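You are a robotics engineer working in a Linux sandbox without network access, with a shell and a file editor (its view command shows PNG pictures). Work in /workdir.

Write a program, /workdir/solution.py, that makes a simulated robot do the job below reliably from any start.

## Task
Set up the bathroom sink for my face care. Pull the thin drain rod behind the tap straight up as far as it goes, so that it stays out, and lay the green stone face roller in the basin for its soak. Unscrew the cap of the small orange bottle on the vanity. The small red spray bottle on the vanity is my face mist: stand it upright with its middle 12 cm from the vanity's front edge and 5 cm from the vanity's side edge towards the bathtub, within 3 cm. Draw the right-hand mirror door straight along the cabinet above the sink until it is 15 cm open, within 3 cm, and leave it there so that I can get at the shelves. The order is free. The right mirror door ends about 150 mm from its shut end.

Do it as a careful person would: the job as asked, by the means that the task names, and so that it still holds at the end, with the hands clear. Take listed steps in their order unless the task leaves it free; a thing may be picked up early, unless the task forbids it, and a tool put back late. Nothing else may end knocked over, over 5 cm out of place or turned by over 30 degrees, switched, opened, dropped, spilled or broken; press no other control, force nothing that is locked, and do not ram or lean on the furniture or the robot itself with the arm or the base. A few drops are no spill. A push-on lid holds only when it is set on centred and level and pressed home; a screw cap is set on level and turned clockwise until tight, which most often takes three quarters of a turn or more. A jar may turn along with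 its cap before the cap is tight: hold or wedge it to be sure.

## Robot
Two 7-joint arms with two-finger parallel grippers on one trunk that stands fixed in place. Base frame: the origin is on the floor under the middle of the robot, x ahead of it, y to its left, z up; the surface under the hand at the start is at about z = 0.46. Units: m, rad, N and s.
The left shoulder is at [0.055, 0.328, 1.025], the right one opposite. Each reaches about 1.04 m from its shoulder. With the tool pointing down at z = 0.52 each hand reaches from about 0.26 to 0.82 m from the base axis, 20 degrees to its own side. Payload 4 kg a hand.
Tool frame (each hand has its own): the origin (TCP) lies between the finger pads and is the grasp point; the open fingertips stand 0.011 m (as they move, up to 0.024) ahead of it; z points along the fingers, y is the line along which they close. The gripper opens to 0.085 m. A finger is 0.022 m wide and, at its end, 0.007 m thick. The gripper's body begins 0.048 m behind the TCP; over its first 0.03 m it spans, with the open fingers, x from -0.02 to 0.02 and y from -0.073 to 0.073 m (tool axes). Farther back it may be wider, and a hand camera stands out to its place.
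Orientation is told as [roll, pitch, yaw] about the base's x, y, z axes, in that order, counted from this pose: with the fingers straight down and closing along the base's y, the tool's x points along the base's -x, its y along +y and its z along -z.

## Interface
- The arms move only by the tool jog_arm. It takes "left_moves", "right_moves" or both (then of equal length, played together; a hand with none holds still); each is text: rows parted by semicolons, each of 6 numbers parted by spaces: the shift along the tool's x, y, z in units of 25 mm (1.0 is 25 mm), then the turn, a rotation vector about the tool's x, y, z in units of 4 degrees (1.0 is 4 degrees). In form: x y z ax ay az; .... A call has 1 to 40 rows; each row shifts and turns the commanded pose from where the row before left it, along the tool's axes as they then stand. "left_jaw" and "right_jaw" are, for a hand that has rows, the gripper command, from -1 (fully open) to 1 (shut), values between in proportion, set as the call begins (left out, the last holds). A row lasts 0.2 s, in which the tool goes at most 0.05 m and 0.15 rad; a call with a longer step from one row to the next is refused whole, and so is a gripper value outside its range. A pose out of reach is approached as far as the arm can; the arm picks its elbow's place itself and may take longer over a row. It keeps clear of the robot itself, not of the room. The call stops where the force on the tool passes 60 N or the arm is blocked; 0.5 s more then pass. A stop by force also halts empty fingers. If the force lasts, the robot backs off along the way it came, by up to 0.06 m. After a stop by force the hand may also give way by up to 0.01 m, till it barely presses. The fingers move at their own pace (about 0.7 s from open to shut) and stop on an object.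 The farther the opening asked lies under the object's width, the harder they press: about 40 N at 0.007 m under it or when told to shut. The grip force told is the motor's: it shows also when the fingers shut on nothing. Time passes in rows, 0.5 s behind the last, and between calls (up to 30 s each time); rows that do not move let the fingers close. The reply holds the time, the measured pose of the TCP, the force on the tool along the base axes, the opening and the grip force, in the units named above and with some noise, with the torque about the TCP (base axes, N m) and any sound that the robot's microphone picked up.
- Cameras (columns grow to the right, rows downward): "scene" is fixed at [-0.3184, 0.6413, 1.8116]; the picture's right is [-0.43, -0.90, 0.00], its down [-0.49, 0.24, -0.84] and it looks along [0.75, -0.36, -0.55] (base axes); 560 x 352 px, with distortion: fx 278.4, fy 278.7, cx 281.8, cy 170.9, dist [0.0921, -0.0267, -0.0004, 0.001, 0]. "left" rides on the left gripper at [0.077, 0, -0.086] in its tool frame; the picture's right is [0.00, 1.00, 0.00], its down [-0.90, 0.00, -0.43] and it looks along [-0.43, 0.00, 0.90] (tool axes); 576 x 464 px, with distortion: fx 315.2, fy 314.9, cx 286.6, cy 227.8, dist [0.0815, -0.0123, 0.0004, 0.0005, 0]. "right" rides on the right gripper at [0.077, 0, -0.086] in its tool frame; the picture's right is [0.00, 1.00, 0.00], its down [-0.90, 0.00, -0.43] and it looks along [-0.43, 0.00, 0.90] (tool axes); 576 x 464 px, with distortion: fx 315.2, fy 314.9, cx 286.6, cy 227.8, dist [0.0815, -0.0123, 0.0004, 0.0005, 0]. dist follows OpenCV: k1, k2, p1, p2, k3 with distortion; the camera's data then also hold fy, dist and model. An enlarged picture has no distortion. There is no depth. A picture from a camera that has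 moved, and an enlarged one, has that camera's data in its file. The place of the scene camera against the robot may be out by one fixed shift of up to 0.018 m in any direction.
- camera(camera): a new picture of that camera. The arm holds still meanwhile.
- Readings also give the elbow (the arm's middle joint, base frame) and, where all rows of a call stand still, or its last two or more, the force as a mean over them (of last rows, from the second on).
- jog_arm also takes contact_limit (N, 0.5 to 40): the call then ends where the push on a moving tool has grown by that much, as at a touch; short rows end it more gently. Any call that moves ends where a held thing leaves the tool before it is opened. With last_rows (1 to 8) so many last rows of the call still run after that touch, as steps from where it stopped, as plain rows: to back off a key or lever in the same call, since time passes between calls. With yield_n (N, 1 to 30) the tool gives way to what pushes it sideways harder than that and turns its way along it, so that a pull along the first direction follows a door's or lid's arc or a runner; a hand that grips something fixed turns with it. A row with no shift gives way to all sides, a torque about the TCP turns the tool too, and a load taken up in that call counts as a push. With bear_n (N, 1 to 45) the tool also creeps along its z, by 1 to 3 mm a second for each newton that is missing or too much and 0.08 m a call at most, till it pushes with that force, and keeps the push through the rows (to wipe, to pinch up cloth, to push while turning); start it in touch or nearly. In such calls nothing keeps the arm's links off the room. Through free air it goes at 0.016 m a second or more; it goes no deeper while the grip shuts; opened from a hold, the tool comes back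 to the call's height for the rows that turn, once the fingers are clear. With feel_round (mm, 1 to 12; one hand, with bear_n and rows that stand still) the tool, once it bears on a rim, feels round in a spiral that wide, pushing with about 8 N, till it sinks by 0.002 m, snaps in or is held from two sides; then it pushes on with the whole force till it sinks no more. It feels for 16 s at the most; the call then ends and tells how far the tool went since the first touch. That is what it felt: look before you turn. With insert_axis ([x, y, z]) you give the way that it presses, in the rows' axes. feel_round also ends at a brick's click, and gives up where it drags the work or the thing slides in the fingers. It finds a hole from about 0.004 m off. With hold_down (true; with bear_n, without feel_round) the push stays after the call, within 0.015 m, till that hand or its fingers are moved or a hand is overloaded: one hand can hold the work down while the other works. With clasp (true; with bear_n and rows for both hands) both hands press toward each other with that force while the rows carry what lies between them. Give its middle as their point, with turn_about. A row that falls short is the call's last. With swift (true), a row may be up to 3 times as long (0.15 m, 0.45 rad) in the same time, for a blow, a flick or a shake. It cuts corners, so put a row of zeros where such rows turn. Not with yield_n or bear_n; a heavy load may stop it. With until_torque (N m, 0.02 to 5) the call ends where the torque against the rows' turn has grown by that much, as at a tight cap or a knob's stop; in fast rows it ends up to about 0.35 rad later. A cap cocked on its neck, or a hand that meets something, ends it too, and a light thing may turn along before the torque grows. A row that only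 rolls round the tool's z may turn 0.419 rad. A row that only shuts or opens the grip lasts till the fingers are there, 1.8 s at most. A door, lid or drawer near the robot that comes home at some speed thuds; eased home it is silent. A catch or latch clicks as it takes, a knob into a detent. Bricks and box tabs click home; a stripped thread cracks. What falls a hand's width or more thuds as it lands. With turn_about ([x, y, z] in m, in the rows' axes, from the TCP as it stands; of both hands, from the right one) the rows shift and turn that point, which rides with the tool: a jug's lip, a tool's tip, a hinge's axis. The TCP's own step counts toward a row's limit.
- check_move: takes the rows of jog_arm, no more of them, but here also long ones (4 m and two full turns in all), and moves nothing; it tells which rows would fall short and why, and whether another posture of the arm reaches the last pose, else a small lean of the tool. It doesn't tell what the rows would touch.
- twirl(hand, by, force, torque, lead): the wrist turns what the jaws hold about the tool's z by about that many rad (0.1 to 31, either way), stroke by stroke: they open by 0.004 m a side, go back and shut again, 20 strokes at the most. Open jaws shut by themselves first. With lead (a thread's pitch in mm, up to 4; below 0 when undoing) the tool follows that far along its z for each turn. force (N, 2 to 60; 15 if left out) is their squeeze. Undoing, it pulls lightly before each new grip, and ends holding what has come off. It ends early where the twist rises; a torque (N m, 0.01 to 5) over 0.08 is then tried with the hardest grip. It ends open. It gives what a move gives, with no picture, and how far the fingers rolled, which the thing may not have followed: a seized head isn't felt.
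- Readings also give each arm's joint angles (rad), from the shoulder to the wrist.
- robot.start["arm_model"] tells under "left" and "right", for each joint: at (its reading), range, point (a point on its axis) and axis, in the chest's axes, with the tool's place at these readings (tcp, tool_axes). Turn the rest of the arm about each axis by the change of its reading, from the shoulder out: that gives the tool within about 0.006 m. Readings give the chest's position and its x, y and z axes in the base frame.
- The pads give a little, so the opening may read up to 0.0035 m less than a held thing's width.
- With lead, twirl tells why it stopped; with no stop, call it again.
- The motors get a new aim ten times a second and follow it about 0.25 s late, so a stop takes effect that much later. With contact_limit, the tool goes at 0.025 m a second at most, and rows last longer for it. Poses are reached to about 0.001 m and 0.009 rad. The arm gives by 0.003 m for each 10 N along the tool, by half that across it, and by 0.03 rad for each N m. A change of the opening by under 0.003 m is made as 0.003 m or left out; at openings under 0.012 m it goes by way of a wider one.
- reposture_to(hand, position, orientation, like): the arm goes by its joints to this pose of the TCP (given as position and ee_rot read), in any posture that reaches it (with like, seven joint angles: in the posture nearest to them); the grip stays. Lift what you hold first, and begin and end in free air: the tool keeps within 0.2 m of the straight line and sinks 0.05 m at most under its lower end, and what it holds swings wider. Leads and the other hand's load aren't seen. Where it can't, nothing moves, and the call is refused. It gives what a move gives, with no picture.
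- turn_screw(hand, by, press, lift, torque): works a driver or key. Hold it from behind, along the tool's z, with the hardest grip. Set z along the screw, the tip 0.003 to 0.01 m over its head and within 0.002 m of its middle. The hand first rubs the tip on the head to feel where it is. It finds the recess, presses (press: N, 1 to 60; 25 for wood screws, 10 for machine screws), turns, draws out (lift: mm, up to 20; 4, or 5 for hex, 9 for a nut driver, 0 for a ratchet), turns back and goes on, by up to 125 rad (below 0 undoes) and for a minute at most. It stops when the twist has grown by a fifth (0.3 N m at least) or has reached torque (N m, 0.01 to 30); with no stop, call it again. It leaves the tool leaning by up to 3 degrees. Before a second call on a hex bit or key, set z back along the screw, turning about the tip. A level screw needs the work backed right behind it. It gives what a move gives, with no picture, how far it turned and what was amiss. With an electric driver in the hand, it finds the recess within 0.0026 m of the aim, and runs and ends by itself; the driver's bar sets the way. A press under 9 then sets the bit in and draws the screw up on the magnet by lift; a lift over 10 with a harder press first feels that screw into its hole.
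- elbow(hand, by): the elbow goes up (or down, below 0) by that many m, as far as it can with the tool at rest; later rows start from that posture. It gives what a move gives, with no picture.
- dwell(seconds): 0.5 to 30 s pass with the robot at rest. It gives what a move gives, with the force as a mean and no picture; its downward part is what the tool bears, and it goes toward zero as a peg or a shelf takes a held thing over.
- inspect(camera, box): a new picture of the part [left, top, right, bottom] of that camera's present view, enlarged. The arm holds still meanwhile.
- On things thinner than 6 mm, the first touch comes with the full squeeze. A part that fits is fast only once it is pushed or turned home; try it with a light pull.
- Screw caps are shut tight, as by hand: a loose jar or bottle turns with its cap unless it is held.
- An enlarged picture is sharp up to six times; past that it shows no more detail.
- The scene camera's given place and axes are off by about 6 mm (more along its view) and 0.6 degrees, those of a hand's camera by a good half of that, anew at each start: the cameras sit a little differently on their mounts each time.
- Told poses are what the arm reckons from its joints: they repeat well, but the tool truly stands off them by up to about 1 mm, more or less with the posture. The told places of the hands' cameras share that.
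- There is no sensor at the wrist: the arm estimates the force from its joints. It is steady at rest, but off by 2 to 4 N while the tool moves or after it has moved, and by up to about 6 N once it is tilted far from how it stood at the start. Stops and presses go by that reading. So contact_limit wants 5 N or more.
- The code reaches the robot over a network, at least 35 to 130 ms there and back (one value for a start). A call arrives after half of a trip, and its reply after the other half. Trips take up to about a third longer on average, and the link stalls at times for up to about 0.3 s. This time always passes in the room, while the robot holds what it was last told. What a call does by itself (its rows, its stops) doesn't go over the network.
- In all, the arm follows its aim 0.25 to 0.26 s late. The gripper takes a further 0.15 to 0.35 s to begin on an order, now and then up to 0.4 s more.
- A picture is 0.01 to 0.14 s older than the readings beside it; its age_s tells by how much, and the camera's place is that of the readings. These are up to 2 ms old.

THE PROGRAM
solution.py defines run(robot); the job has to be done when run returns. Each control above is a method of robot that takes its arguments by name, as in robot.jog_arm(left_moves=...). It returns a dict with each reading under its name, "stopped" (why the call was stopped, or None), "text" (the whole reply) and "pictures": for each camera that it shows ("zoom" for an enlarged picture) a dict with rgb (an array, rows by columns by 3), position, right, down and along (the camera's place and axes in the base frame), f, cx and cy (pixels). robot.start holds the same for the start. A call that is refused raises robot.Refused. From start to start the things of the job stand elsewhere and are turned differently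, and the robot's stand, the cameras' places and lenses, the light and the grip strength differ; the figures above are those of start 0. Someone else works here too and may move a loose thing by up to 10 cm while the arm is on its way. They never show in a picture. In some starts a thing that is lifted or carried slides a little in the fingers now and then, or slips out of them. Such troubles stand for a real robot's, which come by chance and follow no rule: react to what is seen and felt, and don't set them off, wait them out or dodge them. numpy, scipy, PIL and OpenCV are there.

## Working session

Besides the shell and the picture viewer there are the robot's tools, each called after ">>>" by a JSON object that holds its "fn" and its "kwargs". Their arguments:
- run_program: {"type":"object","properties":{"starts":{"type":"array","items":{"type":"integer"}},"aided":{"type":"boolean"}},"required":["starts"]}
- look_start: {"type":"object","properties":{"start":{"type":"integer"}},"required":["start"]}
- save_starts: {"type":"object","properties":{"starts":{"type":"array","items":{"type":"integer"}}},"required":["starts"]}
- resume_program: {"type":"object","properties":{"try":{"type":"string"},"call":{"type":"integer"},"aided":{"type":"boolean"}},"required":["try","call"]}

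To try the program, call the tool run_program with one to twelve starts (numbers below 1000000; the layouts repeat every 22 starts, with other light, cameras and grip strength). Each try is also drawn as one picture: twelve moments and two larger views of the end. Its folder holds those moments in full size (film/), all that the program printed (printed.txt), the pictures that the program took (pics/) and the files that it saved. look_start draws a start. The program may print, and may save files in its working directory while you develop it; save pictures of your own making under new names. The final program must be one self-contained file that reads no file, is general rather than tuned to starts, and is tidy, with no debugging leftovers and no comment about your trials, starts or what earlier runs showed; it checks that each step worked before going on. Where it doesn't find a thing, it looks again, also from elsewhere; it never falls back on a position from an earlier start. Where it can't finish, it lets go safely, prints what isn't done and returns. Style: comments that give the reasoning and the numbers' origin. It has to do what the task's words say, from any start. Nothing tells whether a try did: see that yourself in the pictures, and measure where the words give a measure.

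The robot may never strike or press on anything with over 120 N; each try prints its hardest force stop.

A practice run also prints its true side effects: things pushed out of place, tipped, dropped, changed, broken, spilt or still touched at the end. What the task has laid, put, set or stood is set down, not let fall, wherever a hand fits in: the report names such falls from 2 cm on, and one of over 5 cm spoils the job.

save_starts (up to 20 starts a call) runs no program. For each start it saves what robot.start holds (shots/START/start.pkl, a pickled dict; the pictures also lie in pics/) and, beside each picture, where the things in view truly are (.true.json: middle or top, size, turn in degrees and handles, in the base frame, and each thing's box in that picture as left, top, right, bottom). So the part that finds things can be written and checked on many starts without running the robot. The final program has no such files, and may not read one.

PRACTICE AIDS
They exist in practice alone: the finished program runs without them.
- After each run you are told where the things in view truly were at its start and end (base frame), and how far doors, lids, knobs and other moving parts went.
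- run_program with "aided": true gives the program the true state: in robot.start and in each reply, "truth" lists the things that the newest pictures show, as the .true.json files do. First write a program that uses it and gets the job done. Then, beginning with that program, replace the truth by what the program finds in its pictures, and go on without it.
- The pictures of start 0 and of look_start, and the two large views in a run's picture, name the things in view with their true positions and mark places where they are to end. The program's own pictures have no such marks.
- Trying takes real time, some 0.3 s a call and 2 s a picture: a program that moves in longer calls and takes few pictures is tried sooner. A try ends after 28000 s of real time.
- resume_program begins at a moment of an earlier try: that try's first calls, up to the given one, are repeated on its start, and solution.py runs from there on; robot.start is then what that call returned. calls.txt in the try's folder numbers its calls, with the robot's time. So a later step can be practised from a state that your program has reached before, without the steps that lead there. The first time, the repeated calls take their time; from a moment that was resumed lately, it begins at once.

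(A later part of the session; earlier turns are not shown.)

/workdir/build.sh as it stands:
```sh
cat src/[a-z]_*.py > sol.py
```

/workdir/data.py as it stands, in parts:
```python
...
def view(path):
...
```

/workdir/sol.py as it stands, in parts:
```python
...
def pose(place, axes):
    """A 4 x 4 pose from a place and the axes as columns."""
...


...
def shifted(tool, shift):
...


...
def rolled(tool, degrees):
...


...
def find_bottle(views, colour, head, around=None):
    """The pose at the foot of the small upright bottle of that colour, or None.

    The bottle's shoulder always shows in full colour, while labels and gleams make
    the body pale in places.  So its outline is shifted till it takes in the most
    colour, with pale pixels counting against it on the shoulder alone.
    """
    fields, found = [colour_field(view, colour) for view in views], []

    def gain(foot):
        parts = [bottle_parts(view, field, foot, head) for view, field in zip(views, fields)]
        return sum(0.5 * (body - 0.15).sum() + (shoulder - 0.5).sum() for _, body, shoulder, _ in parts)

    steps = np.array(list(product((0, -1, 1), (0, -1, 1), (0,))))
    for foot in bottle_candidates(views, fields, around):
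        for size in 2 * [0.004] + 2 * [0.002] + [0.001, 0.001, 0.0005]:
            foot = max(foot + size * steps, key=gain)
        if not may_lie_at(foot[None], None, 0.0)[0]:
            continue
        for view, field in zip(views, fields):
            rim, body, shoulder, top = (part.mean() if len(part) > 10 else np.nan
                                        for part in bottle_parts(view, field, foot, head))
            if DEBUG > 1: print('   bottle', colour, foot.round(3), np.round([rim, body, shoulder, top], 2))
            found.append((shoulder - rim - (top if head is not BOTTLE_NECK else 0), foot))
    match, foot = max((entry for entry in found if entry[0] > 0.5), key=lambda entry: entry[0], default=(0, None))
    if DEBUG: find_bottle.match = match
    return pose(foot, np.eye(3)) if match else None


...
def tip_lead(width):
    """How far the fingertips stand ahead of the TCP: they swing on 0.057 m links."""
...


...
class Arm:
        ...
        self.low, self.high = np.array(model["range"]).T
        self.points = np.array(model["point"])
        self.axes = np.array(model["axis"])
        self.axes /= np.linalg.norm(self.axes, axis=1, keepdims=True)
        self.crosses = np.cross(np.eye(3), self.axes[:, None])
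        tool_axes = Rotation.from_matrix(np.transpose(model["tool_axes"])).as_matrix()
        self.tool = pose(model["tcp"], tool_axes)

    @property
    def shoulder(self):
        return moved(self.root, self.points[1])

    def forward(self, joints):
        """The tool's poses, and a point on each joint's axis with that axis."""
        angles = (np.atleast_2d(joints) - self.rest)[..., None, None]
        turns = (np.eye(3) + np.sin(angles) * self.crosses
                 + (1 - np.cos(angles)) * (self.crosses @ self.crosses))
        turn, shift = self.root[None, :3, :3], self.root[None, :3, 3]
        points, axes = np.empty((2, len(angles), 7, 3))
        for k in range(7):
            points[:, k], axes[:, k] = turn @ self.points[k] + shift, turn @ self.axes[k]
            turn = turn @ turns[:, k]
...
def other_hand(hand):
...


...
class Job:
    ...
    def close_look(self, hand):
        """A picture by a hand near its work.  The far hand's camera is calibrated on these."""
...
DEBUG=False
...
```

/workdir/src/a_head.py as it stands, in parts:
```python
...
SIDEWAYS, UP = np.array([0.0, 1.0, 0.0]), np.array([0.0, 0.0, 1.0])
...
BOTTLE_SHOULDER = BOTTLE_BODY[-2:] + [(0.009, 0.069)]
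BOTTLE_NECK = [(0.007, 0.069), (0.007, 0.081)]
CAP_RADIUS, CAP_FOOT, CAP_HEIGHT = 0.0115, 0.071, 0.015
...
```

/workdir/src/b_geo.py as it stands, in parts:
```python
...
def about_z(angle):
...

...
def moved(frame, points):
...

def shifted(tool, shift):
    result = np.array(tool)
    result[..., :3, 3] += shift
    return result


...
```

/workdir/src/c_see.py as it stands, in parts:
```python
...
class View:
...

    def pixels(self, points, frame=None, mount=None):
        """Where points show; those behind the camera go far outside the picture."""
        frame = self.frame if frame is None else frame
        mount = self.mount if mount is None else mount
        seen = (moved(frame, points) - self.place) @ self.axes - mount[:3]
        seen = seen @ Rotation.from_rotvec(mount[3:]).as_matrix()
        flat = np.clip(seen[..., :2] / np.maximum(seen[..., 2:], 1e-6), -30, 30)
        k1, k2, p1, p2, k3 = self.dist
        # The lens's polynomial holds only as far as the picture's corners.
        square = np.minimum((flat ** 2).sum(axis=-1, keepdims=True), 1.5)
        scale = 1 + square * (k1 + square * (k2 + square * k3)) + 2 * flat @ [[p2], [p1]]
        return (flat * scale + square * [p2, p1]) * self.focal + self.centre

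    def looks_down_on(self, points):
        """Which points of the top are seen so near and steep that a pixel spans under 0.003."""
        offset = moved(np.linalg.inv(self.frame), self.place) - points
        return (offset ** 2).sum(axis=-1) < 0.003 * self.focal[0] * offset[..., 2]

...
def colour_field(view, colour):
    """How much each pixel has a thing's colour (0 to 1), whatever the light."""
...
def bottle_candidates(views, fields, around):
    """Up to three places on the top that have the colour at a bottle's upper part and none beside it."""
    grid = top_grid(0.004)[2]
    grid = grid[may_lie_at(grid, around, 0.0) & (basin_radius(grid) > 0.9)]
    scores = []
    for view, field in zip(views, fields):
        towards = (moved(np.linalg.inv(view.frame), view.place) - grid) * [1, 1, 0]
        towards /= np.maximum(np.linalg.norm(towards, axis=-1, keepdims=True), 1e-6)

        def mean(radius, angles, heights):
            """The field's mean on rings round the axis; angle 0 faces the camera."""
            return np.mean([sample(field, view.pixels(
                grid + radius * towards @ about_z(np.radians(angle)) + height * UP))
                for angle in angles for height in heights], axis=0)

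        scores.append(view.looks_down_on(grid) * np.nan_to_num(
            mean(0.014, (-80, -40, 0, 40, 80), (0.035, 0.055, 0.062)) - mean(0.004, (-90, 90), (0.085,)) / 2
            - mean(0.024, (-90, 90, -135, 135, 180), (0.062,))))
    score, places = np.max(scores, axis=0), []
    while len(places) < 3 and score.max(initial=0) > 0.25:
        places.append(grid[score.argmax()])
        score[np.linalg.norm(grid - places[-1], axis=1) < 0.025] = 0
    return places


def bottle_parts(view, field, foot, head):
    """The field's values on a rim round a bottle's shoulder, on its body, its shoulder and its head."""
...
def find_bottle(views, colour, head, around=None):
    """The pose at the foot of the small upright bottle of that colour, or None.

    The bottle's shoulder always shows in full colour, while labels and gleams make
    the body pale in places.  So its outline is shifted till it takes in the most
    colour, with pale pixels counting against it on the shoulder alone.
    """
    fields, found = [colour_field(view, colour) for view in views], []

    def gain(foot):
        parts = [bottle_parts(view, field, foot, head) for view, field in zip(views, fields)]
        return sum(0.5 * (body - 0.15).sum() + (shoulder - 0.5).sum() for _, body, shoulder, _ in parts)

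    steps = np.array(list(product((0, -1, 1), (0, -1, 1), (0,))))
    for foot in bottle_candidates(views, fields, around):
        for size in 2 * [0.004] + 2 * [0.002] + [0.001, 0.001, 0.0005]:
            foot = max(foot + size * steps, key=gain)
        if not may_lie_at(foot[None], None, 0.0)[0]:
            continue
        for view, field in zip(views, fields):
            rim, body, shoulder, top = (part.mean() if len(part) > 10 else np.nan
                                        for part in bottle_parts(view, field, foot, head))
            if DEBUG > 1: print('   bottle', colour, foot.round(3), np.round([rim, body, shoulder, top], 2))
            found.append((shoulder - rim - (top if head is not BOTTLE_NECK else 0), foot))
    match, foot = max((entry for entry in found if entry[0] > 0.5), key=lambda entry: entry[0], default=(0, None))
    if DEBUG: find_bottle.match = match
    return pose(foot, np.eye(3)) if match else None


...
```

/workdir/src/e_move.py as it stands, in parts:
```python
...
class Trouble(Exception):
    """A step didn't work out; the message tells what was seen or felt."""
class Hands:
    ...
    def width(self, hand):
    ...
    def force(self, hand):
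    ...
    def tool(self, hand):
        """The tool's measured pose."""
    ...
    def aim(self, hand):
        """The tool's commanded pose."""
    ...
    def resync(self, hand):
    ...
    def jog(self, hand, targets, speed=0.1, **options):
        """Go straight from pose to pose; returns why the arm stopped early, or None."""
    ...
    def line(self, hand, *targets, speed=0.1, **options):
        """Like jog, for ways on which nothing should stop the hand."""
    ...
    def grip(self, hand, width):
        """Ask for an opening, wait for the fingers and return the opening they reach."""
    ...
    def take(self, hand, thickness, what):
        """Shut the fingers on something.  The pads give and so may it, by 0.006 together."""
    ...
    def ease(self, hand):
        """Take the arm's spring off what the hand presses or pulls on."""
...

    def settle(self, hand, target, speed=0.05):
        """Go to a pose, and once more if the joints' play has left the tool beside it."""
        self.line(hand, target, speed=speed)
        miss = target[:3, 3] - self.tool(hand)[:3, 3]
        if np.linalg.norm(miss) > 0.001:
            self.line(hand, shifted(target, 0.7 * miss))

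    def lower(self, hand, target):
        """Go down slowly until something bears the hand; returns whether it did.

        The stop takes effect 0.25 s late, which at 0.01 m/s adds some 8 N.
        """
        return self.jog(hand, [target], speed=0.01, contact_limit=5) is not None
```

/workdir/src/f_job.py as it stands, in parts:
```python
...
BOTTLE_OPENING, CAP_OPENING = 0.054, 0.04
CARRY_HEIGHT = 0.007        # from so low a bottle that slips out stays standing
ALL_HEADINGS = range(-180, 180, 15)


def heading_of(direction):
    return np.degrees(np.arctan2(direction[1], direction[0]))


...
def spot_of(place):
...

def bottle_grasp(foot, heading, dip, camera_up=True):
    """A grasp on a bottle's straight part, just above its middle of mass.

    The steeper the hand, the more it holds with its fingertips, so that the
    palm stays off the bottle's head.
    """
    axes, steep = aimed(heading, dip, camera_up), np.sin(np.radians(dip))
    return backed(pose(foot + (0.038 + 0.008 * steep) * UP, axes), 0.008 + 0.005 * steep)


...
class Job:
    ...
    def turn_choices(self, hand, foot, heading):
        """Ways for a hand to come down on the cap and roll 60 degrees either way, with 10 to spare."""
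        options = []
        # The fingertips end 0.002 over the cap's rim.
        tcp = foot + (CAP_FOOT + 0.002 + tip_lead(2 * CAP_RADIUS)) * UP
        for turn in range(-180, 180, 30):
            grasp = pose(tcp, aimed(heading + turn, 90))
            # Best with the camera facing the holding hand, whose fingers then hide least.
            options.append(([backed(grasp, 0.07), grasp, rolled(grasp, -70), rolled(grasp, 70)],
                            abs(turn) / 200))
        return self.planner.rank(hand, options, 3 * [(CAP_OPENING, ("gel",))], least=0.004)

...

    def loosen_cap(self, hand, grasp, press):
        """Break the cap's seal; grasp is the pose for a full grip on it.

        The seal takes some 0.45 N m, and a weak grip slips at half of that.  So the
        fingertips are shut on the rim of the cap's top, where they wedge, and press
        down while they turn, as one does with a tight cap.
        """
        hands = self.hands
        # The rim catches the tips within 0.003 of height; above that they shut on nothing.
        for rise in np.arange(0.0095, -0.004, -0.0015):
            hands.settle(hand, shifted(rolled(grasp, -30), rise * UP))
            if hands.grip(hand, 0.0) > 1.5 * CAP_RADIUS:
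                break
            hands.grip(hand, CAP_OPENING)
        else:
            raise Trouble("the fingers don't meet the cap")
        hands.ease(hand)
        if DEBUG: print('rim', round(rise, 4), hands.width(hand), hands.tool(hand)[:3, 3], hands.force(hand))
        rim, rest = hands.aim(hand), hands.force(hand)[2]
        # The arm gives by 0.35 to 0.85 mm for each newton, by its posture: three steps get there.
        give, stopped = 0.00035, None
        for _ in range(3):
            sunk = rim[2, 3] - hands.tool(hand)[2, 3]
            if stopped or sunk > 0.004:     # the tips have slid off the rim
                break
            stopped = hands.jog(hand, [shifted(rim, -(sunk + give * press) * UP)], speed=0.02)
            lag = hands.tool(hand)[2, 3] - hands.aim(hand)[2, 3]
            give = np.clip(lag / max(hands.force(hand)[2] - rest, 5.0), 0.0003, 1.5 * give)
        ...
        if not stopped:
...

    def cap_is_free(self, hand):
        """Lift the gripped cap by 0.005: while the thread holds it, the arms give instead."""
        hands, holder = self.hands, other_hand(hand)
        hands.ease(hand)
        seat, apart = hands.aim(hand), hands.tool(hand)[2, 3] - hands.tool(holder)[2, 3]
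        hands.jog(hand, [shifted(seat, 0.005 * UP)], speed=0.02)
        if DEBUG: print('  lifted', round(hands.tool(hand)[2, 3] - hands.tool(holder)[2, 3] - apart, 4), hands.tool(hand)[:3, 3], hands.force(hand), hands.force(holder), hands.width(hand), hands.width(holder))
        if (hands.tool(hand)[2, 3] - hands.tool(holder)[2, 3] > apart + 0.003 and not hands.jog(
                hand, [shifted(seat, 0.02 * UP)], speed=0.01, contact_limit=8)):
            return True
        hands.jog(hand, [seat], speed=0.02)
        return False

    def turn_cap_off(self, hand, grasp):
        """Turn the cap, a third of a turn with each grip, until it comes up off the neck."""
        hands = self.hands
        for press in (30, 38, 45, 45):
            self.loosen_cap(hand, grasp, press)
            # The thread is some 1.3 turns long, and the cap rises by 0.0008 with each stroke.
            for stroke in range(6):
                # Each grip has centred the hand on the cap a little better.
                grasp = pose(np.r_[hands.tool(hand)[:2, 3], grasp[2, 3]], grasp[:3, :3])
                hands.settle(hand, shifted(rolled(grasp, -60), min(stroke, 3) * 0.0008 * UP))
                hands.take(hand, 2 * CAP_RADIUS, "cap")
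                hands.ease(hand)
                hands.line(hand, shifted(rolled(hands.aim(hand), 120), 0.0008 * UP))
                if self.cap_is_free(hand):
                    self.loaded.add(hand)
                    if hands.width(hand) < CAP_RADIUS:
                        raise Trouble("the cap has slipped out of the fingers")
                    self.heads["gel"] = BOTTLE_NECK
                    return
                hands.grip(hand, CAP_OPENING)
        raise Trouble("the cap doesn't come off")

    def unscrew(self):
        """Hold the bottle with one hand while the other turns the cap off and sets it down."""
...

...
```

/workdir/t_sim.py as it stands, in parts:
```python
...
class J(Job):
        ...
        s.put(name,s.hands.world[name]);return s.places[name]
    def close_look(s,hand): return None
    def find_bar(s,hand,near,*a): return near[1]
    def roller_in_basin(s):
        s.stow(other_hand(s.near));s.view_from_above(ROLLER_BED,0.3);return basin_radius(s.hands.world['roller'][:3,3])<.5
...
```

View /workdir/v/m.png

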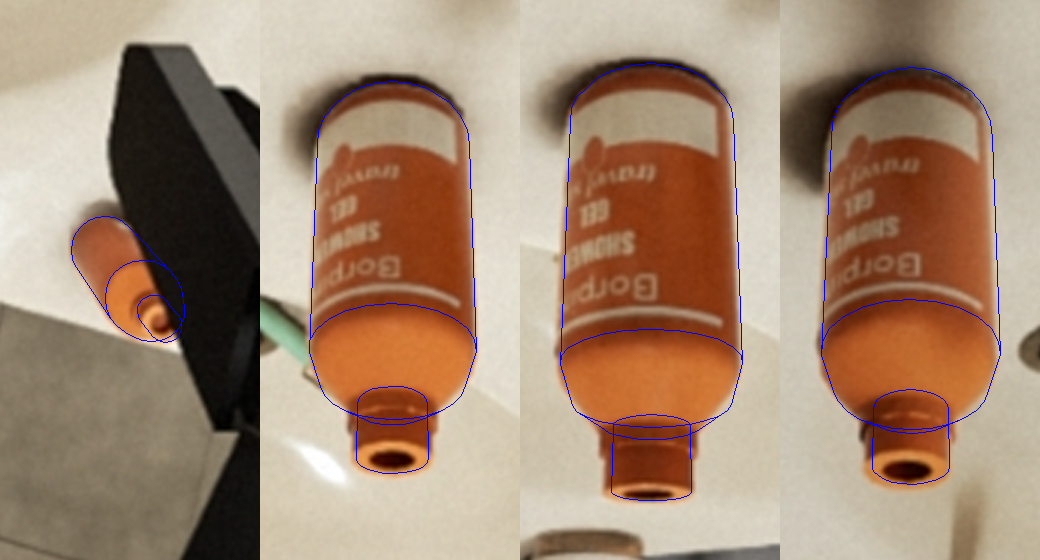

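```bash
cd /workdir && python3 - <<'E'
p='src/c_see.py';s=open(p).read()
old='''    fields, found = [colour_field(view, colour) for view in views], []

    def gain(foot):
        parts = [bottle_parts(view, field, foot, head) for view, field in zip(views, fields)]
        return sum(0.5 * (body - 0.15).sum() + (shoulder - 0.5).sum() for _, body, shoulder, _ in parts)
'''
new='''    fields, found = [colour_field(view, colour) for view in views], []
    bare = head is BOTTLE_NECK      # the neck has the bottle's colour; the other heads are white

    def gain(foot):
        parts = [bottle_parts(view, field, foot, head) for view, field in zip(views, fields)]
        return sum(0.5 * (body - 0.15).sum() + (shoulder - 0.5).sum() + bare * (top - 0.3).sum()
                   for _, body, shoulder, top in parts)
'''
assert old in s
s=s.replace(old,new).replace("(top if head is not BOTTLE_NECK else 0)","(0 if bare else top)")
open(p,'w').write(s)
p='src/a_head.py';s=open(p).read()
s=s.replace("BOTTLE_NECK = [(0.007, 0.069), (0.007, 0.081)]","BOTTLE_NECK = [(0.008, 0.069), (0.008, 0.081)]")
open(p,'w').write(s)

p='src/e_move.py';s=open(p).read()
old=s[s.index("    def settle("):s.index("    def lower(")]
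new='''    def settle(self, hand, target, speed=0.05):
        """Go to a pose through free air, and again while the tool stands beside it.

        Slow rows fall short by a millimetre or two, so each go counts from the measured pose.
        """
        for _ in range(3):
            self.resync(hand)
            self.line(hand, target, speed=speed)
            if np.linalg.norm(target[:3, 3] - self.tool(hand)[:3, 3]) < 0.001:
                break
        self.resync(hand)

'''
s=s.replace(old,new)
open(p,'w').write(s)

p='src/f_job.py';s=open(p).read()
s=s.replace('''        # The fingertips end 0.002 over the cap's rim.
        tcp = foot + (CAP_FOOT + 0.002 + tip_lead(2 * CAP_RADIUS)) * UP''','''        # The fingertips end 0.004 over the cap's lower edge, which rises by 0.003 as it turns.
        tcp = foot + (CAP_FOOT + 0.004 + tip_lead(2 * CAP_RADIUS)) * UP''')
s=s.replace("def loosen_cap(self, hand, grasp, press):","def loosen_cap(self, hand, grasp):")
s=s.replace("for rise in np.arange(0.0095, -0.004, -0.0015):","for rise in np.arange(0.007, -0.006, -0.0015):")
s=s.replace("give * press) * UP)]","give * CAP_PRESS) * UP)]")
s=s.replace("ALL_HEADINGS = range(-180, 180, 15)\n","CAP_PRESS = 36              # a firm hand's push, well under the arm's stop at 60 N\nALL_HEADINGS = range(-180, 180, 15)\n")
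s=s.replace('"""Lift the gripped cap by 0.005: while','"""Lift the gripped cap by 0.006: while').replace("hands.jog(hand, [shifted(seat, 0.005 * UP)], speed=0.02)","hands.jog(hand, [shifted(seat, 0.006 * UP)], speed=0.02)")
old=s[s.index("    def turn_cap_off("):s.index("    def unscrew(")]
new='''    def turn_cap_off(self, hand, grasp):
        """Turn the cap, a third of a turn with each grip, until it comes up off the neck."""
        hands = self.hands
        for stroke in range(26):
            # The first stroke centres the hand.  The thread is 1.3 turns long, so a cap
            # that is still on after five more strokes is still sealed.
            if stroke % 5 == 1:
                self.loosen_cap(hand, grasp)
            hands.settle(hand, rolled(grasp, -60))
            hands.take(hand, 2 * CAP_RADIUS, "cap")
            hands.ease(hand)
            hands.line(hand, rolled(hands.aim(hand), 120))
            grasp = shifted(grasp, (spot_of(hands.tool(hand)) - spot_of(grasp)) * [1, 1, 0])
            if self.cap_is_free(hand):
                self.loaded.add(hand)
                self.heads["gel"] = BOTTLE_NECK
                return
            hands.grip(hand, CAP_OPENING)
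        raise Trouble("the cap doesn't come off")

'''
s=s.replace(old,new)
old=s[s.index("    def cap_is_free("):s.index("    def turn_cap_off(")]
new='''    def cap_is_free(self, hand):
        """Lift the gripped cap by 0.006: while the thread holds it, the arms give instead.

        A free cap is lifted clear of the neck.
        """
        hands, holder = self.hands, other_hand(hand)
        hands.ease(hand)
        seat, apart = hands.aim(hand), hands.tool(hand)[2, 3] - hands.tool(holder)[2, 3]
        hands.jog(hand, [shifted(seat, 0.006 * UP)], speed=0.02)
        if DEBUG: print('  lifted', round(hands.tool(hand)[2, 3] - hands.tool(holder)[2, 3] - apart, 4), hands.tool(hand)[:3, 3], hands.force(hand), hands.force(holder), hands.width(hand), hands.width(holder))
        if (hands.tool(hand)[2, 3] - hands.tool(holder)[2, 3] > apart + 0.003
                and not hands.jog(hand, [shifted(seat, 0.02 * UP)], speed=0.01, contact_limit=8)
                and hands.width(hand) > 1.5 * CAP_RADIUS):
            return True
        if hands.width(hand) < 1.5 * CAP_RADIUS:
            raise Trouble("the cap has slipped out of the fingers")
        hands.jog(hand, [seat], speed=0.02)
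        return False

'''
s=s.replace(old,new)
open(p,'w').write(s)
E
sh build.sh; python3 t_o.py; cat t_bot.py | head -40
```

```text
runs/031_start14/pics/101_right.png [-0.0424 -0.254 ] None
runs/031_start14/pics/439_right.png [-0.2002 -0.1914] [3.2 6.4 0. ]
runs/031_start14/pics/444_right.png [-0.1994 -0.1907] [-1.6 -2.8  0. ]
runs/031_start14/pics/446_right.png [-0.1995 -0.1906] [2.  3.1 0. ]
runs/031_start14/pics/461_right.png [-0.048  -0.2654] [-0.5 -2.1  0. ]
from data import *
import sys,pickle,os
runs=sys.argv[1:] or ['runs/014_start3','runs/015_start1','runs/015_start6','runs/015_start11','runs/015_start14']
sol.DEBUG=1;ms=[];bad=[];n=0;errs=[];miss=[]
for r in runs:
    last={}
    for p,V,hand,lab in shots(r):
        for name,xy in lab.items():
            foot=np.r_[xy,TOP];px=V.pixels(round_points(foot,BOTTLE_BODY));col=BOTTLE_COLOURS[name]
            inview=(px>0).all() and (px<[576,464]).all() and V.looks_down_on(foot)
            cam=moved(np.linalg.inv(V.frame),V.place);dist=np.linalg.norm(cam-foot-0.03*UP)
            key=(name,tuple(cam.round(2)))
            if key in last: continue
            last[key]=1
            f=find_bottle([V],col,SPRAY_HEAD if name=='mist' else BOTTLE_NECK if ('start11' in r and '015' in r and int(p.split('/')[-1][:3])>200) or ('014' in r and 0) else CAP);ms.append(sol.find_bottle.match)
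            e=None if f is None else (f[:2,3]-xy)*1000
            if f is None and not inview: continue
            n+=1
            if e is not None: errs.append((dist,np.linalg.norm(e)))
            if e is None or np.linalg.norm(e)>2+10*dist:
                print(p[5:],name,'dist %.2f'%dist,None if e is None else e.round(1),'inview',inview)
                im=(V.rgb*255).astype(np.uint8).copy();c=px.mean(0).clip(0,[575,463]).astype(int)
                if f is not None:
                    q=V.pixels(round_points(f[:3,3],BOTTLE_BODY))
                    if np.linalg.norm(e)>40: c=q.mean(0).clip(0,[575,463]).astype(int)
                    cv2.polylines(im,[cv2.convexHull(q.astype(np.int32))],True,(0,0,255),1)
                cv2.polylines(im,[cv2.convexHull(px.astype(np.int32))],True,(0,255,0),1)
                h=int(max(40,np.ptp(px,axis=0).max()*0.8));h=min(h,200)
                im=cv2.copyMakeBorder(im,h,h,h,h,0)[c[1]:c[1]+2*h,c[0]:c[0]+2*h];im=cv2.resize(im,(220,220),interpolation=cv2.INTER_CUBIC)
                cv2.putText(im,p[9:].replace('/pics/',' ')[5:-4],(2,12),0,0.4,(0,255,255));bad.append(im)
errs=np.array(errs);print(n,'cases',len(errs),'found; close (<0.25) err pct',np.percentile(errs[errs[:,0]<0.25,1],[50,90,100]).round(1),'far',np.percentile(errs[errs[:,0]>=0.25,1],[50,90,100]).round(1))
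import geo
if bad: geo.show(bad[:42],7)
print('match pct',np.percentile([m for m in ms if m],[0,5,25,50]).round(2))
```

```bash
cd /workdir && python3 - <<'E'
p='src/c_see.py';s=open(p).read()
old='''    steps = np.array(list(product((0, -1, 1), (0, -1, 1), (0,))))
    for foot in bottle_candidates(views, fields, around):
        for size in 2 * [0.004] + 2 * [0.002] + [0.001, 0.001, 0.0005]:
            foot = max(foot + size * steps, key=gain)
'''
new='''    for foot in bottle_candidates(views, fields, around):
        # The depth is the least sure, so the steps go along and across the line of sight.
        sight = about_z(np.radians(heading_of(foot - views[0].eye)))
        steps = np.array(list(product((0, -1.5, 1.5), (0, -1, 1), (0,)))) @ sight.T
        for size in 2 * [0.004] + 2 * [0.002] + [0.001, 0.001, 0.0005]:
            foot = max(foot + size * steps, key=gain)
'''
assert old in s
s=s.replace(old,new)
s=s.replace("offset = moved(np.linalg.inv(self.frame), self.place) - points","offset = self.eye - points").replace("towards = (moved(np.linalg.inv(view.frame), view.place) - grid) * [1, 1, 0]","towards = (view.eye - grid) * [1, 1, 0]")
s=s.replace('''    def pixels(self, points''','''    @property
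    def eye(self):
        """The camera's place in the frame in which points are given."""
        return moved(np.linalg.inv(self.frame), self.place)

    def pixels(self, points''')
open(p,'w').write(s)
p='src/f_job.py';s=open(p).read()
blk=s[s.index("def heading_of("):s.index("def bottle_grasp(")]
s=s.replace(blk,"");open(p,'w').write(s)
p='src/b_geo.py';s=open(p).read()
s=s.replace("def shifted(",blk+"def shifted(");open(p,'w').write(s)
E
sh build.sh; python3 t_o.py; (python3 t_bot.py runs/014_start3 runs/015_start1 runs/015_start6 runs/015_start11 runs/015_start14 | tail -22) 
```

```text
runs/031_start14/pics/101_right.png [-0.0424 -0.254 ] None
runs/031_start14/pics/439_right.png [-0.2002 -0.1914] [2.712489   5.82803706 0.        ]
runs/031_start14/pics/444_right.png [-0.1994 -0.1907] [-1.65301268 -3.19199146  0.        ]
runs/031_start14/pics/446_right.png [-0.1995 -0.1906] [-1.12541373 -3.26858901  0.        ]
runs/031_start14/pics/461_right.png [-0.048  -0.2654] [-0.06857015 -2.27088805  0.        ]
015_start11/pics/013_left.png mist dist 0.43 None inview True
015_start11/pics/072_left.png gel dist 0.27 None inview True
015_start11/pics/122_left.png gel dist 0.20 [-0.6 -5.3] inview True
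015_start11/pics/126_left.png gel dist 0.19 [-0.2 -4. ] inview True
015_start11/pics/129_left.png gel dist 0.18 [-1.  -5.4] inview True
015_start11/pics/139_left.png gel dist 0.20 [-0.2 -4.5] inview True
015_start11/pics/187_right.png mist dist 0.59 [ -24.4 -506.6] inview False
015_start11/pics/187_right.png gel dist 0.13 None inview True
015_start11/pics/233_left.png gel dist 0.20 [-0.7  6. ] inview True
015_start14/pics/254_left.png gel dist 0.18 [ 3.1 -2.7] inview True
70 cases 67 found; close (<0.25) err pct [1.7 4.2 6. ] far [  1.9   3.7 507.2]
match pct [0.51 0.69 0.8  0.87]
```

```bash
cd /workdir && sed -i 's/if entry\[0\] > 0.5), key/if entry[0] > 0.58), key/' src/c_see.py && cat > dev_run.py <<'E'
DEBUG=True
np.set_printoptions(precision=4,suppress=True,linewidth=200)
import builtins
def print(*a,**k):
    with open('log.txt','a') as f: builtins.print(*a,**k,file=f)
    if str(a[0]).startswith(('Trouble','All is','Not','Noth')): builtins.print(*a)
E
python3 - <<'E'
s=open('/workdir/t_sim.py').read()
s=s.replace("    def close_look(s,hand): return None\n","    def close_look(s,hand): return None\n    def loosen_cap(s,hand,grasp): pass\n")
open('/workdir/t_sim.py','w').write(s)
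E
sh build.sh; cat sol.py dev_run.py > solution.py; python3 -c "import solution"; python3 t_sim.py 13
```

```text
13 (1s) knob:l-0/62 knob:l0/62 (1s) door's:l-0/4 (1s) roller:l67/90 (3s) mist:l0/50 (2s) gel:l-105/14 cap:r177/90 (13s) travel 23
```

>>> {"fn": "run_program", "kwargs": {"starts": [14,7,13,9], "aided": true}}

```text
start 14: the program ran to its end; ended at 476 s after 308 calls; force stops 0; side effects: none; picture: runs/034_start14/film.png
truly, at the start (base frame, m): jade face roller middle [0.145, -0.641, 0.838], turned 4.0 degrees; bathroom sink top [0.408, -0.646, 0.706], turned -45.0 degrees; right mirror door middle [0.478, -0.805, 1.505], slid to 0.0 (shut 0.0, open 0.27); travel shower gel middle [0.199, -0.796, 0.869], turned -31.0 degrees; face mist bottle middle [0.644, -0.482, 0.87], turned -115.0 degrees; vanity far corner top [0.513, -0.364, 0.829], turned -45.0 degrees; hand soap pump middle [0.631, -0.557, 0.997], slid to -0.0 (shut 0.0, open 0.014); face mist spray button middle [0.644, -0.482, 0.919], slid to -0.0 (shut 0.0, open 0.005); body lotion pump middle [0.717, -0.553, 1.047], slid to -0.0 (shut 0.0, open 0.014); hand soap bottle middle [0.641, -0.556, 0.899], turned -85.0 degrees
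truly, at the end (base frame, m): pop-up drain rod middle [0.559, -0.779, 0.899], slid to 0.02 (shut 0.0, open 0.02); jade face roller middle [0.397, -0.632, 0.718], turned 46.0 degrees; bathroom sink top [0.408, -0.646, 0.706], turned -45.0 degrees; right mirror door middle [0.583, -0.699, 1.505], slid to 0.1491 (shut 0.0, open 0.27); travel shower gel middle [0.195, -0.799, 0.869], turned -36.0 degrees; face mist bottle middle [0.516, -0.369, 0.87], turned -117.0 degrees; vanity far corner top [0.513, -0.364, 0.829], turned -45.0 degrees; travel sun lotion middle [0.534, -0.823, 1.365], turned -127.0 degrees; travel shampoo middle [0.498, -0.855, 1.365], turned -144.0 degrees; travel hair mask middle [0.57, -0.786, 1.365], turned -124.0 degrees; beard wash pump middle [0.43, -0.889, 0.997], slid to -0.0 (shut 0.0, open 0.014); travel sun lotion cap middle [0.534, -0.823, 1.403], turned -127.0 degrees; travel shampoo cap middle [0.498, -0.855, 1.403], turned -144.0 degrees; travel hair mask cap middle [0.57, -0.786, 1.403], turned -124.0 degrees; hair dryer plug middle [0.452, -0.954, 1.156], turned -135.0 degrees; hand soap pump middle [0.631, -0.557, 0.997], slid to -0.0 (shut 0.0, open 0.014)
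truly, parts that move: right mirror door slides from 0 (shut) to 270 (open) mm: 0 at the start, 0 to 149.1 on the way, 149.1 at the end; hand soap pump slides from 0 (shut) to 14 (open) mm: -0 at the start, -0 to -0 on the way, -0 at the end; face mist spray button slides from 0 (shut) to 5 (open) mm: -0 at the start, -0 to -0 on the way, -0 at the end; body lotion pump slides from 0 (shut) to 14 (open) mm: -0 at the start, -0 to -0 on the way, -0 at the end; beard wash pump slides from 0 (shut) to 14 (open) mm: -0 at the start, -0 to -0 on the way, -0 at the end; cold sink handle turns from 0 (shut) to 70 (open) degrees: 0 at the start, 0 to 0 on the way, 0 at the end; hot sink handle turns from 0 (shut) to 70 (open) degrees: 0 at the start, 0 to 0 on the way, 0 at the end; water spray trigger turns from 0 (shut) to 22 (open) degrees: -0 at the start, -0 to -0 on the way, -0 at the end
Trouble with the face roller: the right hand ended 250 mm off its aim (stopped in row 6 (right hand): the held thing left the tool; the commanded pose is now the measured one).
All is done.

start 7: the program ran to its end; ended at 443 s after 294 calls; force stops 0; side effects: none; picture: runs/034_start7/film.png
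truly, at the start (base frame, m): pop-up drain rod middle [0.849, 0.489, 0.879], slid to -0.0 (shut 0.0, open 0.02); jade face roller middle [0.714, 0.093, 0.838], turned -15.0 degrees; bathroom sink top [0.716, 0.337, 0.706], turned 45.0 degrees; right mirror door middle [0.875, 0.407, 1.505], slid to 0.0 (shut 0.0, open 0.27); travel shower gel middle [0.897, 0.092, 0.869], turned 110.0 degrees; face mist bottle middle [0.552, 0.573, 0.87], turned -25.0 degrees; vanity far corner top [0.435, 0.442, 0.829], turned 45.0 degrees; hand soap pump middle [0.627, 0.561, 0.997], slid to -0.0 (shut 0.0, open 0.014); face mist spray button middle [0.552, 0.573, 0.919], slid to -0.0 (shut 0.0, open 0.005); body lotion pump middle [0.623, 0.646, 1.047], slid to -0.0 (shut 0.0, open 0.014); hand soap bottle middle [0.626, 0.57, 0.899], turned 5.0 degrees
truly, at the end (base frame, m): pop-up drain rod middle [0.849, 0.489, 0.899], slid to 0.0196 (shut 0.0, open 0.02); jade face roller middle [0.707, 0.322, 0.718], turned -45.0 degrees; bathroom sink top [0.716, 0.337, 0.706], turned 45.0 degrees; right mirror door middle [0.771, 0.511, 1.505], slid to 0.1472 (shut 0.0, open 0.27); travel shower gel middle [0.896, 0.092, 0.869], turned 113.0 degrees; face mist bottle middle [0.442, 0.445, 0.87], turned 5.0 degrees; vanity far corner top [0.435, 0.442, 0.829], turned 45.0 degrees; hand soap pump middle [0.627, 0.561, 0.997], slid to -0.0 (shut 0.0, open 0.014); travel hair mask middle [0.856, 0.499, 1.365], turned -34.0 degrees; travel sun lotion middle [0.894, 0.463, 1.365], turned -37.0 degrees; travel shampoo middle [0.926, 0.427, 1.365], turned -54.0 degrees; travel sun lotion cap middle [0.894, 0.463, 1.403], turned -37.0 degrees; travel shampoo cap middle [0.926, 0.427,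 1.403], turned -54.0 degrees; face mist spray button middle [0.442, 0.445, 0.919], slid to -0.0 (shut 0.0, open 0.005); travel shower gel cap middle [0.559, 0.216, 0.837], turned 170.0 degrees; beard wash pump middle [0.96, 0.36, 0.997], slid to -0.0 (shut 0.0, open 0.014)
truly, parts that move: pop-up drain rod slides from 0 (shut) to 20 (open) mm: -0 at the start, -0 to 20 on the way, 19.6 at the end; right mirror door slides from 0 (shut) to 270 (open) mm: 0 at the start, 0 to 147.2 on the way, 147.2 at the end; hand soap pump slides from 0 (shut) to 14 (open) mm: -0 at the start, -0 to -0 on the way, -0 at the end; face mist spray button slides from 0 (shut) to 5 (open) mm: -0 at the start, -0 to -0 on the way, -0 at the end; body lotion pump slides from 0 (shut) to 14 (open) mm: -0 at the start, -0 to -0 on the way, -0 at the end; beard wash pump slides from 0 (shut) to 14 (open) mm: -0 at the start, -0 to -0 on the way, -0 at the end; water spray trigger turns from 0 (shut) to 22 (open) degrees: -0 at the start, -0 to -0 on the way, -0 at the end; outlet reset button slides from 0 (shut) to 3 (open) mm: -0 at the start, -0 to -0 on the way, -0 at the end
Trouble with the drain rod: the rod sinks back.
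Trouble with the face roller: the left hand ended 12 mm off its aim (None).
All is done.

start 13: the program ran to its end; ended at 303 s after 182 calls; force stops 0; side effects: none; picture: runs/034_start13/film.png
truly, at the start (base frame, m): pop-up drain rod middle [0.796, 0.445, 0.879], slid to -0.0 (shut 0.0, open 0.02); jade face roller middle [0.43, 0.237, 0.838], turned 90.0 degrees; bathroom sink top [0.595, 0.432, 0.706], turned 0.0 degrees; right mirror door middle [0.757, 0.369, 1.505], slid to 0.0 (shut 0.0, open 0.27); travel shower gel middle [0.374, 0.134, 0.869], turned -162.0 degrees; face mist bottle middle [0.646, 0.715, 0.87], turned -70.0 degrees; vanity far corner top [0.47, 0.705, 0.829], turned 0.0 degrees; travel shower gel cap middle [0.374, 0.134, 0.907], turned -162.0 degrees; air freshener can middle [0.676, -0.268, 1.305], turned -89.0 degrees; hand sanitizer bottle middle [0.699, -0.352, 1.283], turned -80.0 degrees; mousse can middle [0.677, -0.201, 1.3], turned -101.0 degrees; hair dryer middle [0.688, -0.386, 1.005], turned -90.0 degrees; body lotion bottle middle [0.697, -0.441, 1.293], turned -80.0 degrees; foot balm tube middle [0.674, -0.539, 1.282], turned -77.0 degrees; fuchsia lipstick cap middle [0.685, -0.1, 1.02], turned 0.0 degrees; water spray trigger middle [0.723, 0.185, 0.96], turned to -0.0 degrees (shut 0.0, open 22.0)
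truly, at the end (base frame, m): pop-up drain rod middle [0.796, 0.445, 0.899], slid to 0.02 (shut 0.0, open 0.02); jade face roller middle [0.581, 0.428, 0.718], turned 90.0 degrees; bathroom sink top [0.595, 0.432, 0.706], turned 0.0 degrees; right mirror door middle [0.757, 0.516, 1.505], slid to 0.1465 (shut 0.0, open 0.27); travel shower gel middle [0.375, 0.135, 0.869], turned -162.0 degrees; face mist bottle middle [0.482, 0.702, 0.87], turned -70.0 degrees; vanity far corner top [0.47, 0.705, 0.829], turned 0.0 degrees; hand soap pump middle [0.69, 0.653, 0.997], slid to -0.0 (shut 0.0, open 0.014); air freshener can middle [0.676, -0.268, 1.305], turned -89.0 degrees; hand sanitizer bottle middle [0.699, -0.352, 1.283], turned -80.0 degrees; mousse can middle [0.677, -0.201, 1.3], turned -101.0 degrees; hair dryer middle [0.688, -0.386, 1.005], turned -90.0 degrees; body lotion bottle middle [0.697, -0.441, 1.293], turned -80.0 degrees; face mist spray button middle [0.482, 0.702, 0.919], slid to -0.0 (shut 0.0, open 0.005); beard wash pump middle [0.783, 0.275, 0.997], slid to -0.0 (shut 0.0, open 0.014); body lotion pump middle [0.748, 0.716, 1.047], slid to -0.0 (shut 0.0, open 0.014)
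truly, parts that move: pop-up drain rod slides from 0 (shut) to 20 (open) mm: -0 at the start, -0 to 20 on the way, 20 at the end; right mirror door slides from 0 (shut) to 270 (open) mm: 0 at the start, 0 to 146.5 on the way, 146.5 at the end; water spray trigger turns from 0 (shut) to 22 (open) degrees: -0 at the start, -0 to -0 on the way, -0 at the end; beard wash pump slides from 0 (shut) to 14 (open) mm: -0 at the start, -0 to -0 on the way, -0 at the end; hand soap pump slides from 0 (shut) to 14 (open) mm: -0 at the start, -0 to -0 on the way, -0 at the end; cold sink handle turns from 0 (shut) to 70 (open) degrees: 0 at the start, 0 to 0 on the way, 0 at the end; hot sink handle turns from 0 (shut) to 70 (open) degrees: 0 at the start, 0 to 0 on the way, 0 at the end; body lotion pump slides from 0 (shut) to 14 (open) mm: -0 at the start, -0 to -0 on the way, -0 at the end
Trouble with the orange bottle: there is no room to set the cap down.
All is done.

start 9: the program ran to its end; ended at 346 s after 219 calls; force stops 0; side effects: none; picture: runs/034_start9/film.png
truly, at the start (base frame, m): pop-up drain rod middle [0.779, 0.559, 0.879], slid to -0.0 (shut 0.0, open 0.02); jade face roller middle [0.667, 0.153, 0.838], turned 135.0 degrees; bathroom sink top [0.646, 0.408, 0.706], turned 45.0 degrees; right mirror door middle [0.805, 0.478, 1.505], slid to 0.0 (shut 0.0, open 0.27); travel shower gel middle [0.791, 0.172, 0.869], turned 67.0 degrees; face mist bottle middle [0.482, 0.644, 0.87], turned -25.0 degrees; vanity far corner top [0.364, 0.513, 0.829], turned 45.0 degrees; hand soap pump middle [0.557, 0.631, 0.997], slid to -0.0 (shut 0.0, open 0.014); face mist spray button middle [0.482, 0.644, 0.919], slid to -0.0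 (shut 0.0, open 0.005); hand soap bottle middle [0.556, 0.641, 0.899], turned 5.0 degrees; body lotion pump middle [0.553, 0.717, 1.047], slid to -0.0 (shut 0.0, open 0.014)
truly, at the end (base frame, m): pop-up drain rod middle [0.779, 0.559, 0.899], slid to 0.02 (shut 0.0, open 0.02); jade face roller middle [0.636, 0.392, 0.718], turned 135.0 degrees; bathroom sink top [0.646, 0.408, 0.706], turned 45.0 degrees; right mirror door middle [0.702, 0.581, 1.505], slid to 0.1455 (shut 0.0, open 0.27); travel shower gel middle [0.793, 0.171, 0.869], turned 63.0 degrees; face mist bottle middle [0.372, 0.518, 0.87], turned 33.0 degrees; vanity far corner top [0.364, 0.513, 0.829], turned 45.0 degrees; travel sun lotion middle [0.823, 0.534, 1.365], turned -37.0 degrees; travel shampoo middle [0.855, 0.498, 1.365], turned -54.0 degrees; hand soap pump middle [0.557, 0.631, 0.997], slid to -0.0 (shut 0.0, open 0.014); travel sun lotion cap middle [0.823, 0.534, 1.403], turned -37.0 degrees; travel shampoo cap middle [0.855, 0.498, 1.403], turned -54.0 degrees; beard wash pump middle [0.889, 0.43, 0.997], slid to -0.0 (shut 0.0, open 0.014); hair dryer plug middle [0.954, 0.452, 1.156], turned -45.0 degrees; face mist spray button middle [0.372, 0.518, 0.919], slid to -0.0 (shut 0.0, open 0.005); travel shower gel cap middle [0.615, 0.179, 0.837], turned 116.0 degrees
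truly, parts that move: pop-up drain rod slides from 0 (shut) to 20 (open) mm: -0 at the start, -0 to 20 on the way, 20 at the end; right mirror door slides from 0 (shut) to 270 (open) mm: 0 at the start, 0 to 145.5 on the way, 145.5 at the end; hand soap pump slides from 0 (shut) to 14 (open) mm: -0 at the start, -0 to -0 on the way, -0 at the end; face mist spray button slides from 0 (shut) to 5 (open) mm: -0 at the start, -0 to -0 on the way, -0 at the end; body lotion pump slides from 0 (shut) to 14 (open) mm: -0 at the start, -0 to -0 on the way, -0 at the end; water spray trigger turns from 0 (shut) to 22 (open) degrees: -0 at the start, -0 to -0 on the way, -0 at the end; beard wash pump slides from 0 (shut) to 14 (open) mm: -0 at the start, -0 to -0 on the way, -0 at the end; cold sink handle turns from 0 (shut) to 70 (open) degrees: 0 at the start, 0 to 0 on the way, 0 at the end
All is done.
```

```bash
cd /workdir
cp solution.py good_034.py; ls runs/034_start14; echo == 14; sed -n '/take roller/,/take mist/p' runs/034_start14/log.txt | cut -c1-190 | head -14; echo == 7; sed -n '1,/take mist/p' runs/034_start7/log.txt | cut -c1-330 | grep -v "seen\|elbow" | head -30; echo == 13; sed -n '/work spot/,$p' runs/034_start13/log.txt | grep -v "^take cap" | cut -c1-150
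```

```text
calls.txt
film
film.png
log.txt
pics
printed.txt
solution.py
== 14
take roller right 0.0122 [-0.9191 -0.2127  1.4   ] [ 0.0035  0.001  -1.    ] [0.6527 0.7576 0.003 ]
Trouble with the face roller: the right hand ended 250 mm off its aim (stopped in row 6 (right hand): the held thing left the tool; the commanded pose is now the measured one).
in basin None
in basin None
   seen roller [-0.1764 -0.1681  0.829 ] err mm [ 0.  -0.7] t 128.9
   seen gel [-0.0428 -0.2542  0.829 ] err mm [-0.9 -0.6] t 144.1
   seen roller [-0.1781 -0.17    0.829 ] err mm [-1.7 -2.5] t 144.1
   seen roller [-0.1779 -0.1701  0.829 ] err mm [-1.5 -2.6] t 145.8
take roller right 0.0122 [ 0.3544 -1.3433  0.5   ] [-0.0019 -0.0046 -1.    ] [ 0.3868  0.9221 -0.005 ]
set down True [ 0.0008 -0.0001  0.0194] [-0.8476 -1.5562 -0.3   ] 0.0122
in basin [-0.0195  0.0023  0.706 ]
   seen mist [0.0488 0.2819 0.829 ] err mm [-1.5 -1.2] t 182.0
   seen mist [0.0493 0.2815 0.829 ] err mm [-1.  -1.6] t 183.4
take mist bottle right 0.0331 [-0.7778 -0.0712 -0.3   ] [ 0.4223  0.0022 -0.9064] [-0.9064  0.0018 -0.4223]
== 7
vanity [0.7192 0.3361 0.7857] mount [-0.0029 -0.0021  0.0044  0.0082  0.0016 -0.002 ] share 0.8350604490500864 match 0.7211312
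FRAME ERR [ 0.0016 -0.0029  0.    ] 0.00032134565418385347
   bar 0.4 at 0.0 rival -0.013
take knob left 0.012 [-2.262   2.2635  7.1   ] [ 0.572   0.0049 -0.8202] [-0.8202 -0.0027 -0.572 ]
  (0.0000 4.6)  (0.0005 6.7)  (0.0010 10.2)  (0.0024 11.7)  (0.0060 11.2)  (0.0094 12.6)  (0.0125 13.2)  (0.0148 13.3)  (0.0181 14.9)  (0.0198 16.5)  (0.0198 19.5)take knob left 0.012 [-1.344  -1.4845 -2.    ] [ 0.5988  0.009  -0.8009] [-0.8009 -0.0026 -0.5988]
  (0.0013 1.7)  (0.0042 1.9)  (0.0071 3.0)  (0.0102 4.0)  (0.0135 4.8)  (0.0136 7.1)  (0.0136 9.9)  (0.0137 13.3)Trouble with the drain rod: the rod sinks back.
   bar 0.4 at 0.5 rival -0.01
take knob left 0.0115 [-4.738  -1.0591  6.5   ] [ 0.5622  0.0057 -0.827 ] [-0.827  -0.0011 -0.5622]
  (0.0002 1.4)  (0.0007 4.7)  (0.0016 7.8)  (0.0052 7.7)  (0.0057 9.1)  (0.0057 11.2)take knob left 0.0115 [-1.6271 -2.4744 -2.4   ] [ 0.5811  0.0081 -0.8138] [-0.8139  0.0055 -0.581 ]
  (0.0002 -1.1)  (0.0005 0.8)  (0.0010 4.6)  (0.0022 7.3)  (0.0022 10.5)   bar 0.251 at 0.5 rival 0.088
take door's handle left 0.012 [-2.8992 -0.0698 -5.    ] [ 0.9974  0.0013 -0.0717] [-0.0717  0.0003 -0.9974]
  door 0.0032183433427358243 [-2.8992 -0.0698 -5.    ] 0.012
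  door 0.14145768920462817 [-0.0024 -7.3539 -3.2   ] 0.012
  door 0.15029650079052845 [-4.1743 -7.4233 -4.3   ] 0.012
   bar 0.268 at -3.0 rival 0.022
Trouble with the face roller: the left hand ended 12 mm off its aim (None).
take roller left 0.012 [-1.273  -0.7067 -0.4   ] [ 0.1315 -0.2232 -0.9659] [ 0.4904 -0.8321  0.259 ]
set down True [0.001  0.0005 0.0208] [-1.9089  0.9199  1.5   ] 0.012
in basin [-0.019  -0.0023  0.706 ]
take mist bottle left 0.0336 [-2.0511 -1.6257 -0.8   ] [ 0.4214  0.0011 -0.9069] [0.9069 0.0044 0.4214]
== 13
work spot [-0.2224 -0.2971  0.829 ]
   seen gel [-0.2229 -0.2958  0.829 ] err mm [1.5 1.2] t 172.9
   seen gel [-0.2225 -0.2949  0.829 ] err mm [2.  2.1] t 175.4
take gel bottle left 0.0324 [-3.401   0.2883  0.9   ] [-0.4858 -0.8412 -0.2375] [-0.1162 -0.2071  0.9714]
mount right [ 0.002  -0.0007 -0.0017  0.0002  0.0011  0.0012] 0.4957983193277311
   seen gel [-0.2263 -0.2971  0.829 ] err mm [-1.9 -0. ] t 192.9
  lifted -0.0001 [-0.2247 -0.2969  0.9321] [-3.4027  0.7883 -8.2   ] [-0.8993 -0.2031  7.    ] 0.0223 0.0324
rim 0.007 0.0223 [-0.2236 -0.2966  0.9354] [-1.6052  1.4945  1.2   ]
  pressed 0.0223 [-0.2235 -0.2962  0.9353] [-3.9876 -3.6138 19.5   ] 0.0125
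  pressed 0.0221 [-0.2236 -0.296   0.9351] [-5.3831 -4.9186 28.3   ] 0.0187
  pressed 0.0221 [-0.2236 -0.296   0.9351] [-6.3769 -6.722  37.6   ] 0.0248
  turned 0.0221 [-0.2248 -0.2951  0.9353] [-6.2703 -8.6217 38.2   ] [(-162.0, 0), (-17.0, 1)]
  lifted 0.0002 [-0.2244 -0.2967  0.9331] [-1.1052  1.4962 -6.9   ] [-2.4024  0.6917  5.7   ] 0.0228 0.0324
  lifted 0.0053 [-0.2239 -0.2969  0.9345] [-1.3093  2.6955 -0.3   ] [-5.4038  1.0814  0.5   ] 0.0223 0.0324
Trouble with the orange bottle: there is no room to set the cap down.
   seen mist [-0.117   0.2714  0.829 ] err mm [1.4 0. ] t 301.0
All is done.
```

```bash
cd /workdir && for s in 14 7 9; do echo == $s; grep -E "^rim|turned|lifted" runs/034_start$s/log.txt | awk '{ if ($1=="lifted") printf "%s ", $2; else print "\n" $0 }' | cut -c1-130; echo; done
```

```text
== 14
-0.0001 
rim 0.007 0.0224 [-0.1994 -0.1908  0.9355] [-1.979  -1.4155  0.3   ]

  turned 0.0228 [-0.199  -0.1914  0.9228] [-0.9894 -0.8491 11.    ] [(-32.0, 0), (-23.0, 0)]
0.0002 0.0003 -0.0006 0.0001 0.0005 
rim 0.007 0.0224 [-0.1997 -0.1902  0.9354] [-1.2722 -0.9907 -0.4   ]

  turned 0.0224 [-0.1998 -0.1907  0.9343] [-7.3568  4.5209 35.9   ] [(-34.0, 0), (-153.0, 0)]
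0.0049 

== 7
0.0 
rim 0.007 0.0228 [-0.1993 -0.1302  0.9353] [-1.0613 -1.9088  0.2   ]

  turned 0.0228 [-0.1999 -0.1312  0.9354] [-9.6857  5.165  36.4   ] [(113.0, 0), (-69.0, 0)]
0.0 0.0059 

== 9
0.0003 
rim 0.007 0.0226 [-0.1994 -0.1915  0.9355] [2.1881 1.2093 1.2   ]

  turned 0.0226 [-0.1993 -0.1918  0.9353] [-2.7869  8.8297 37.9   ] [(65.0, 0), (-124.0, 0)]
0.0001 0.0055 
```

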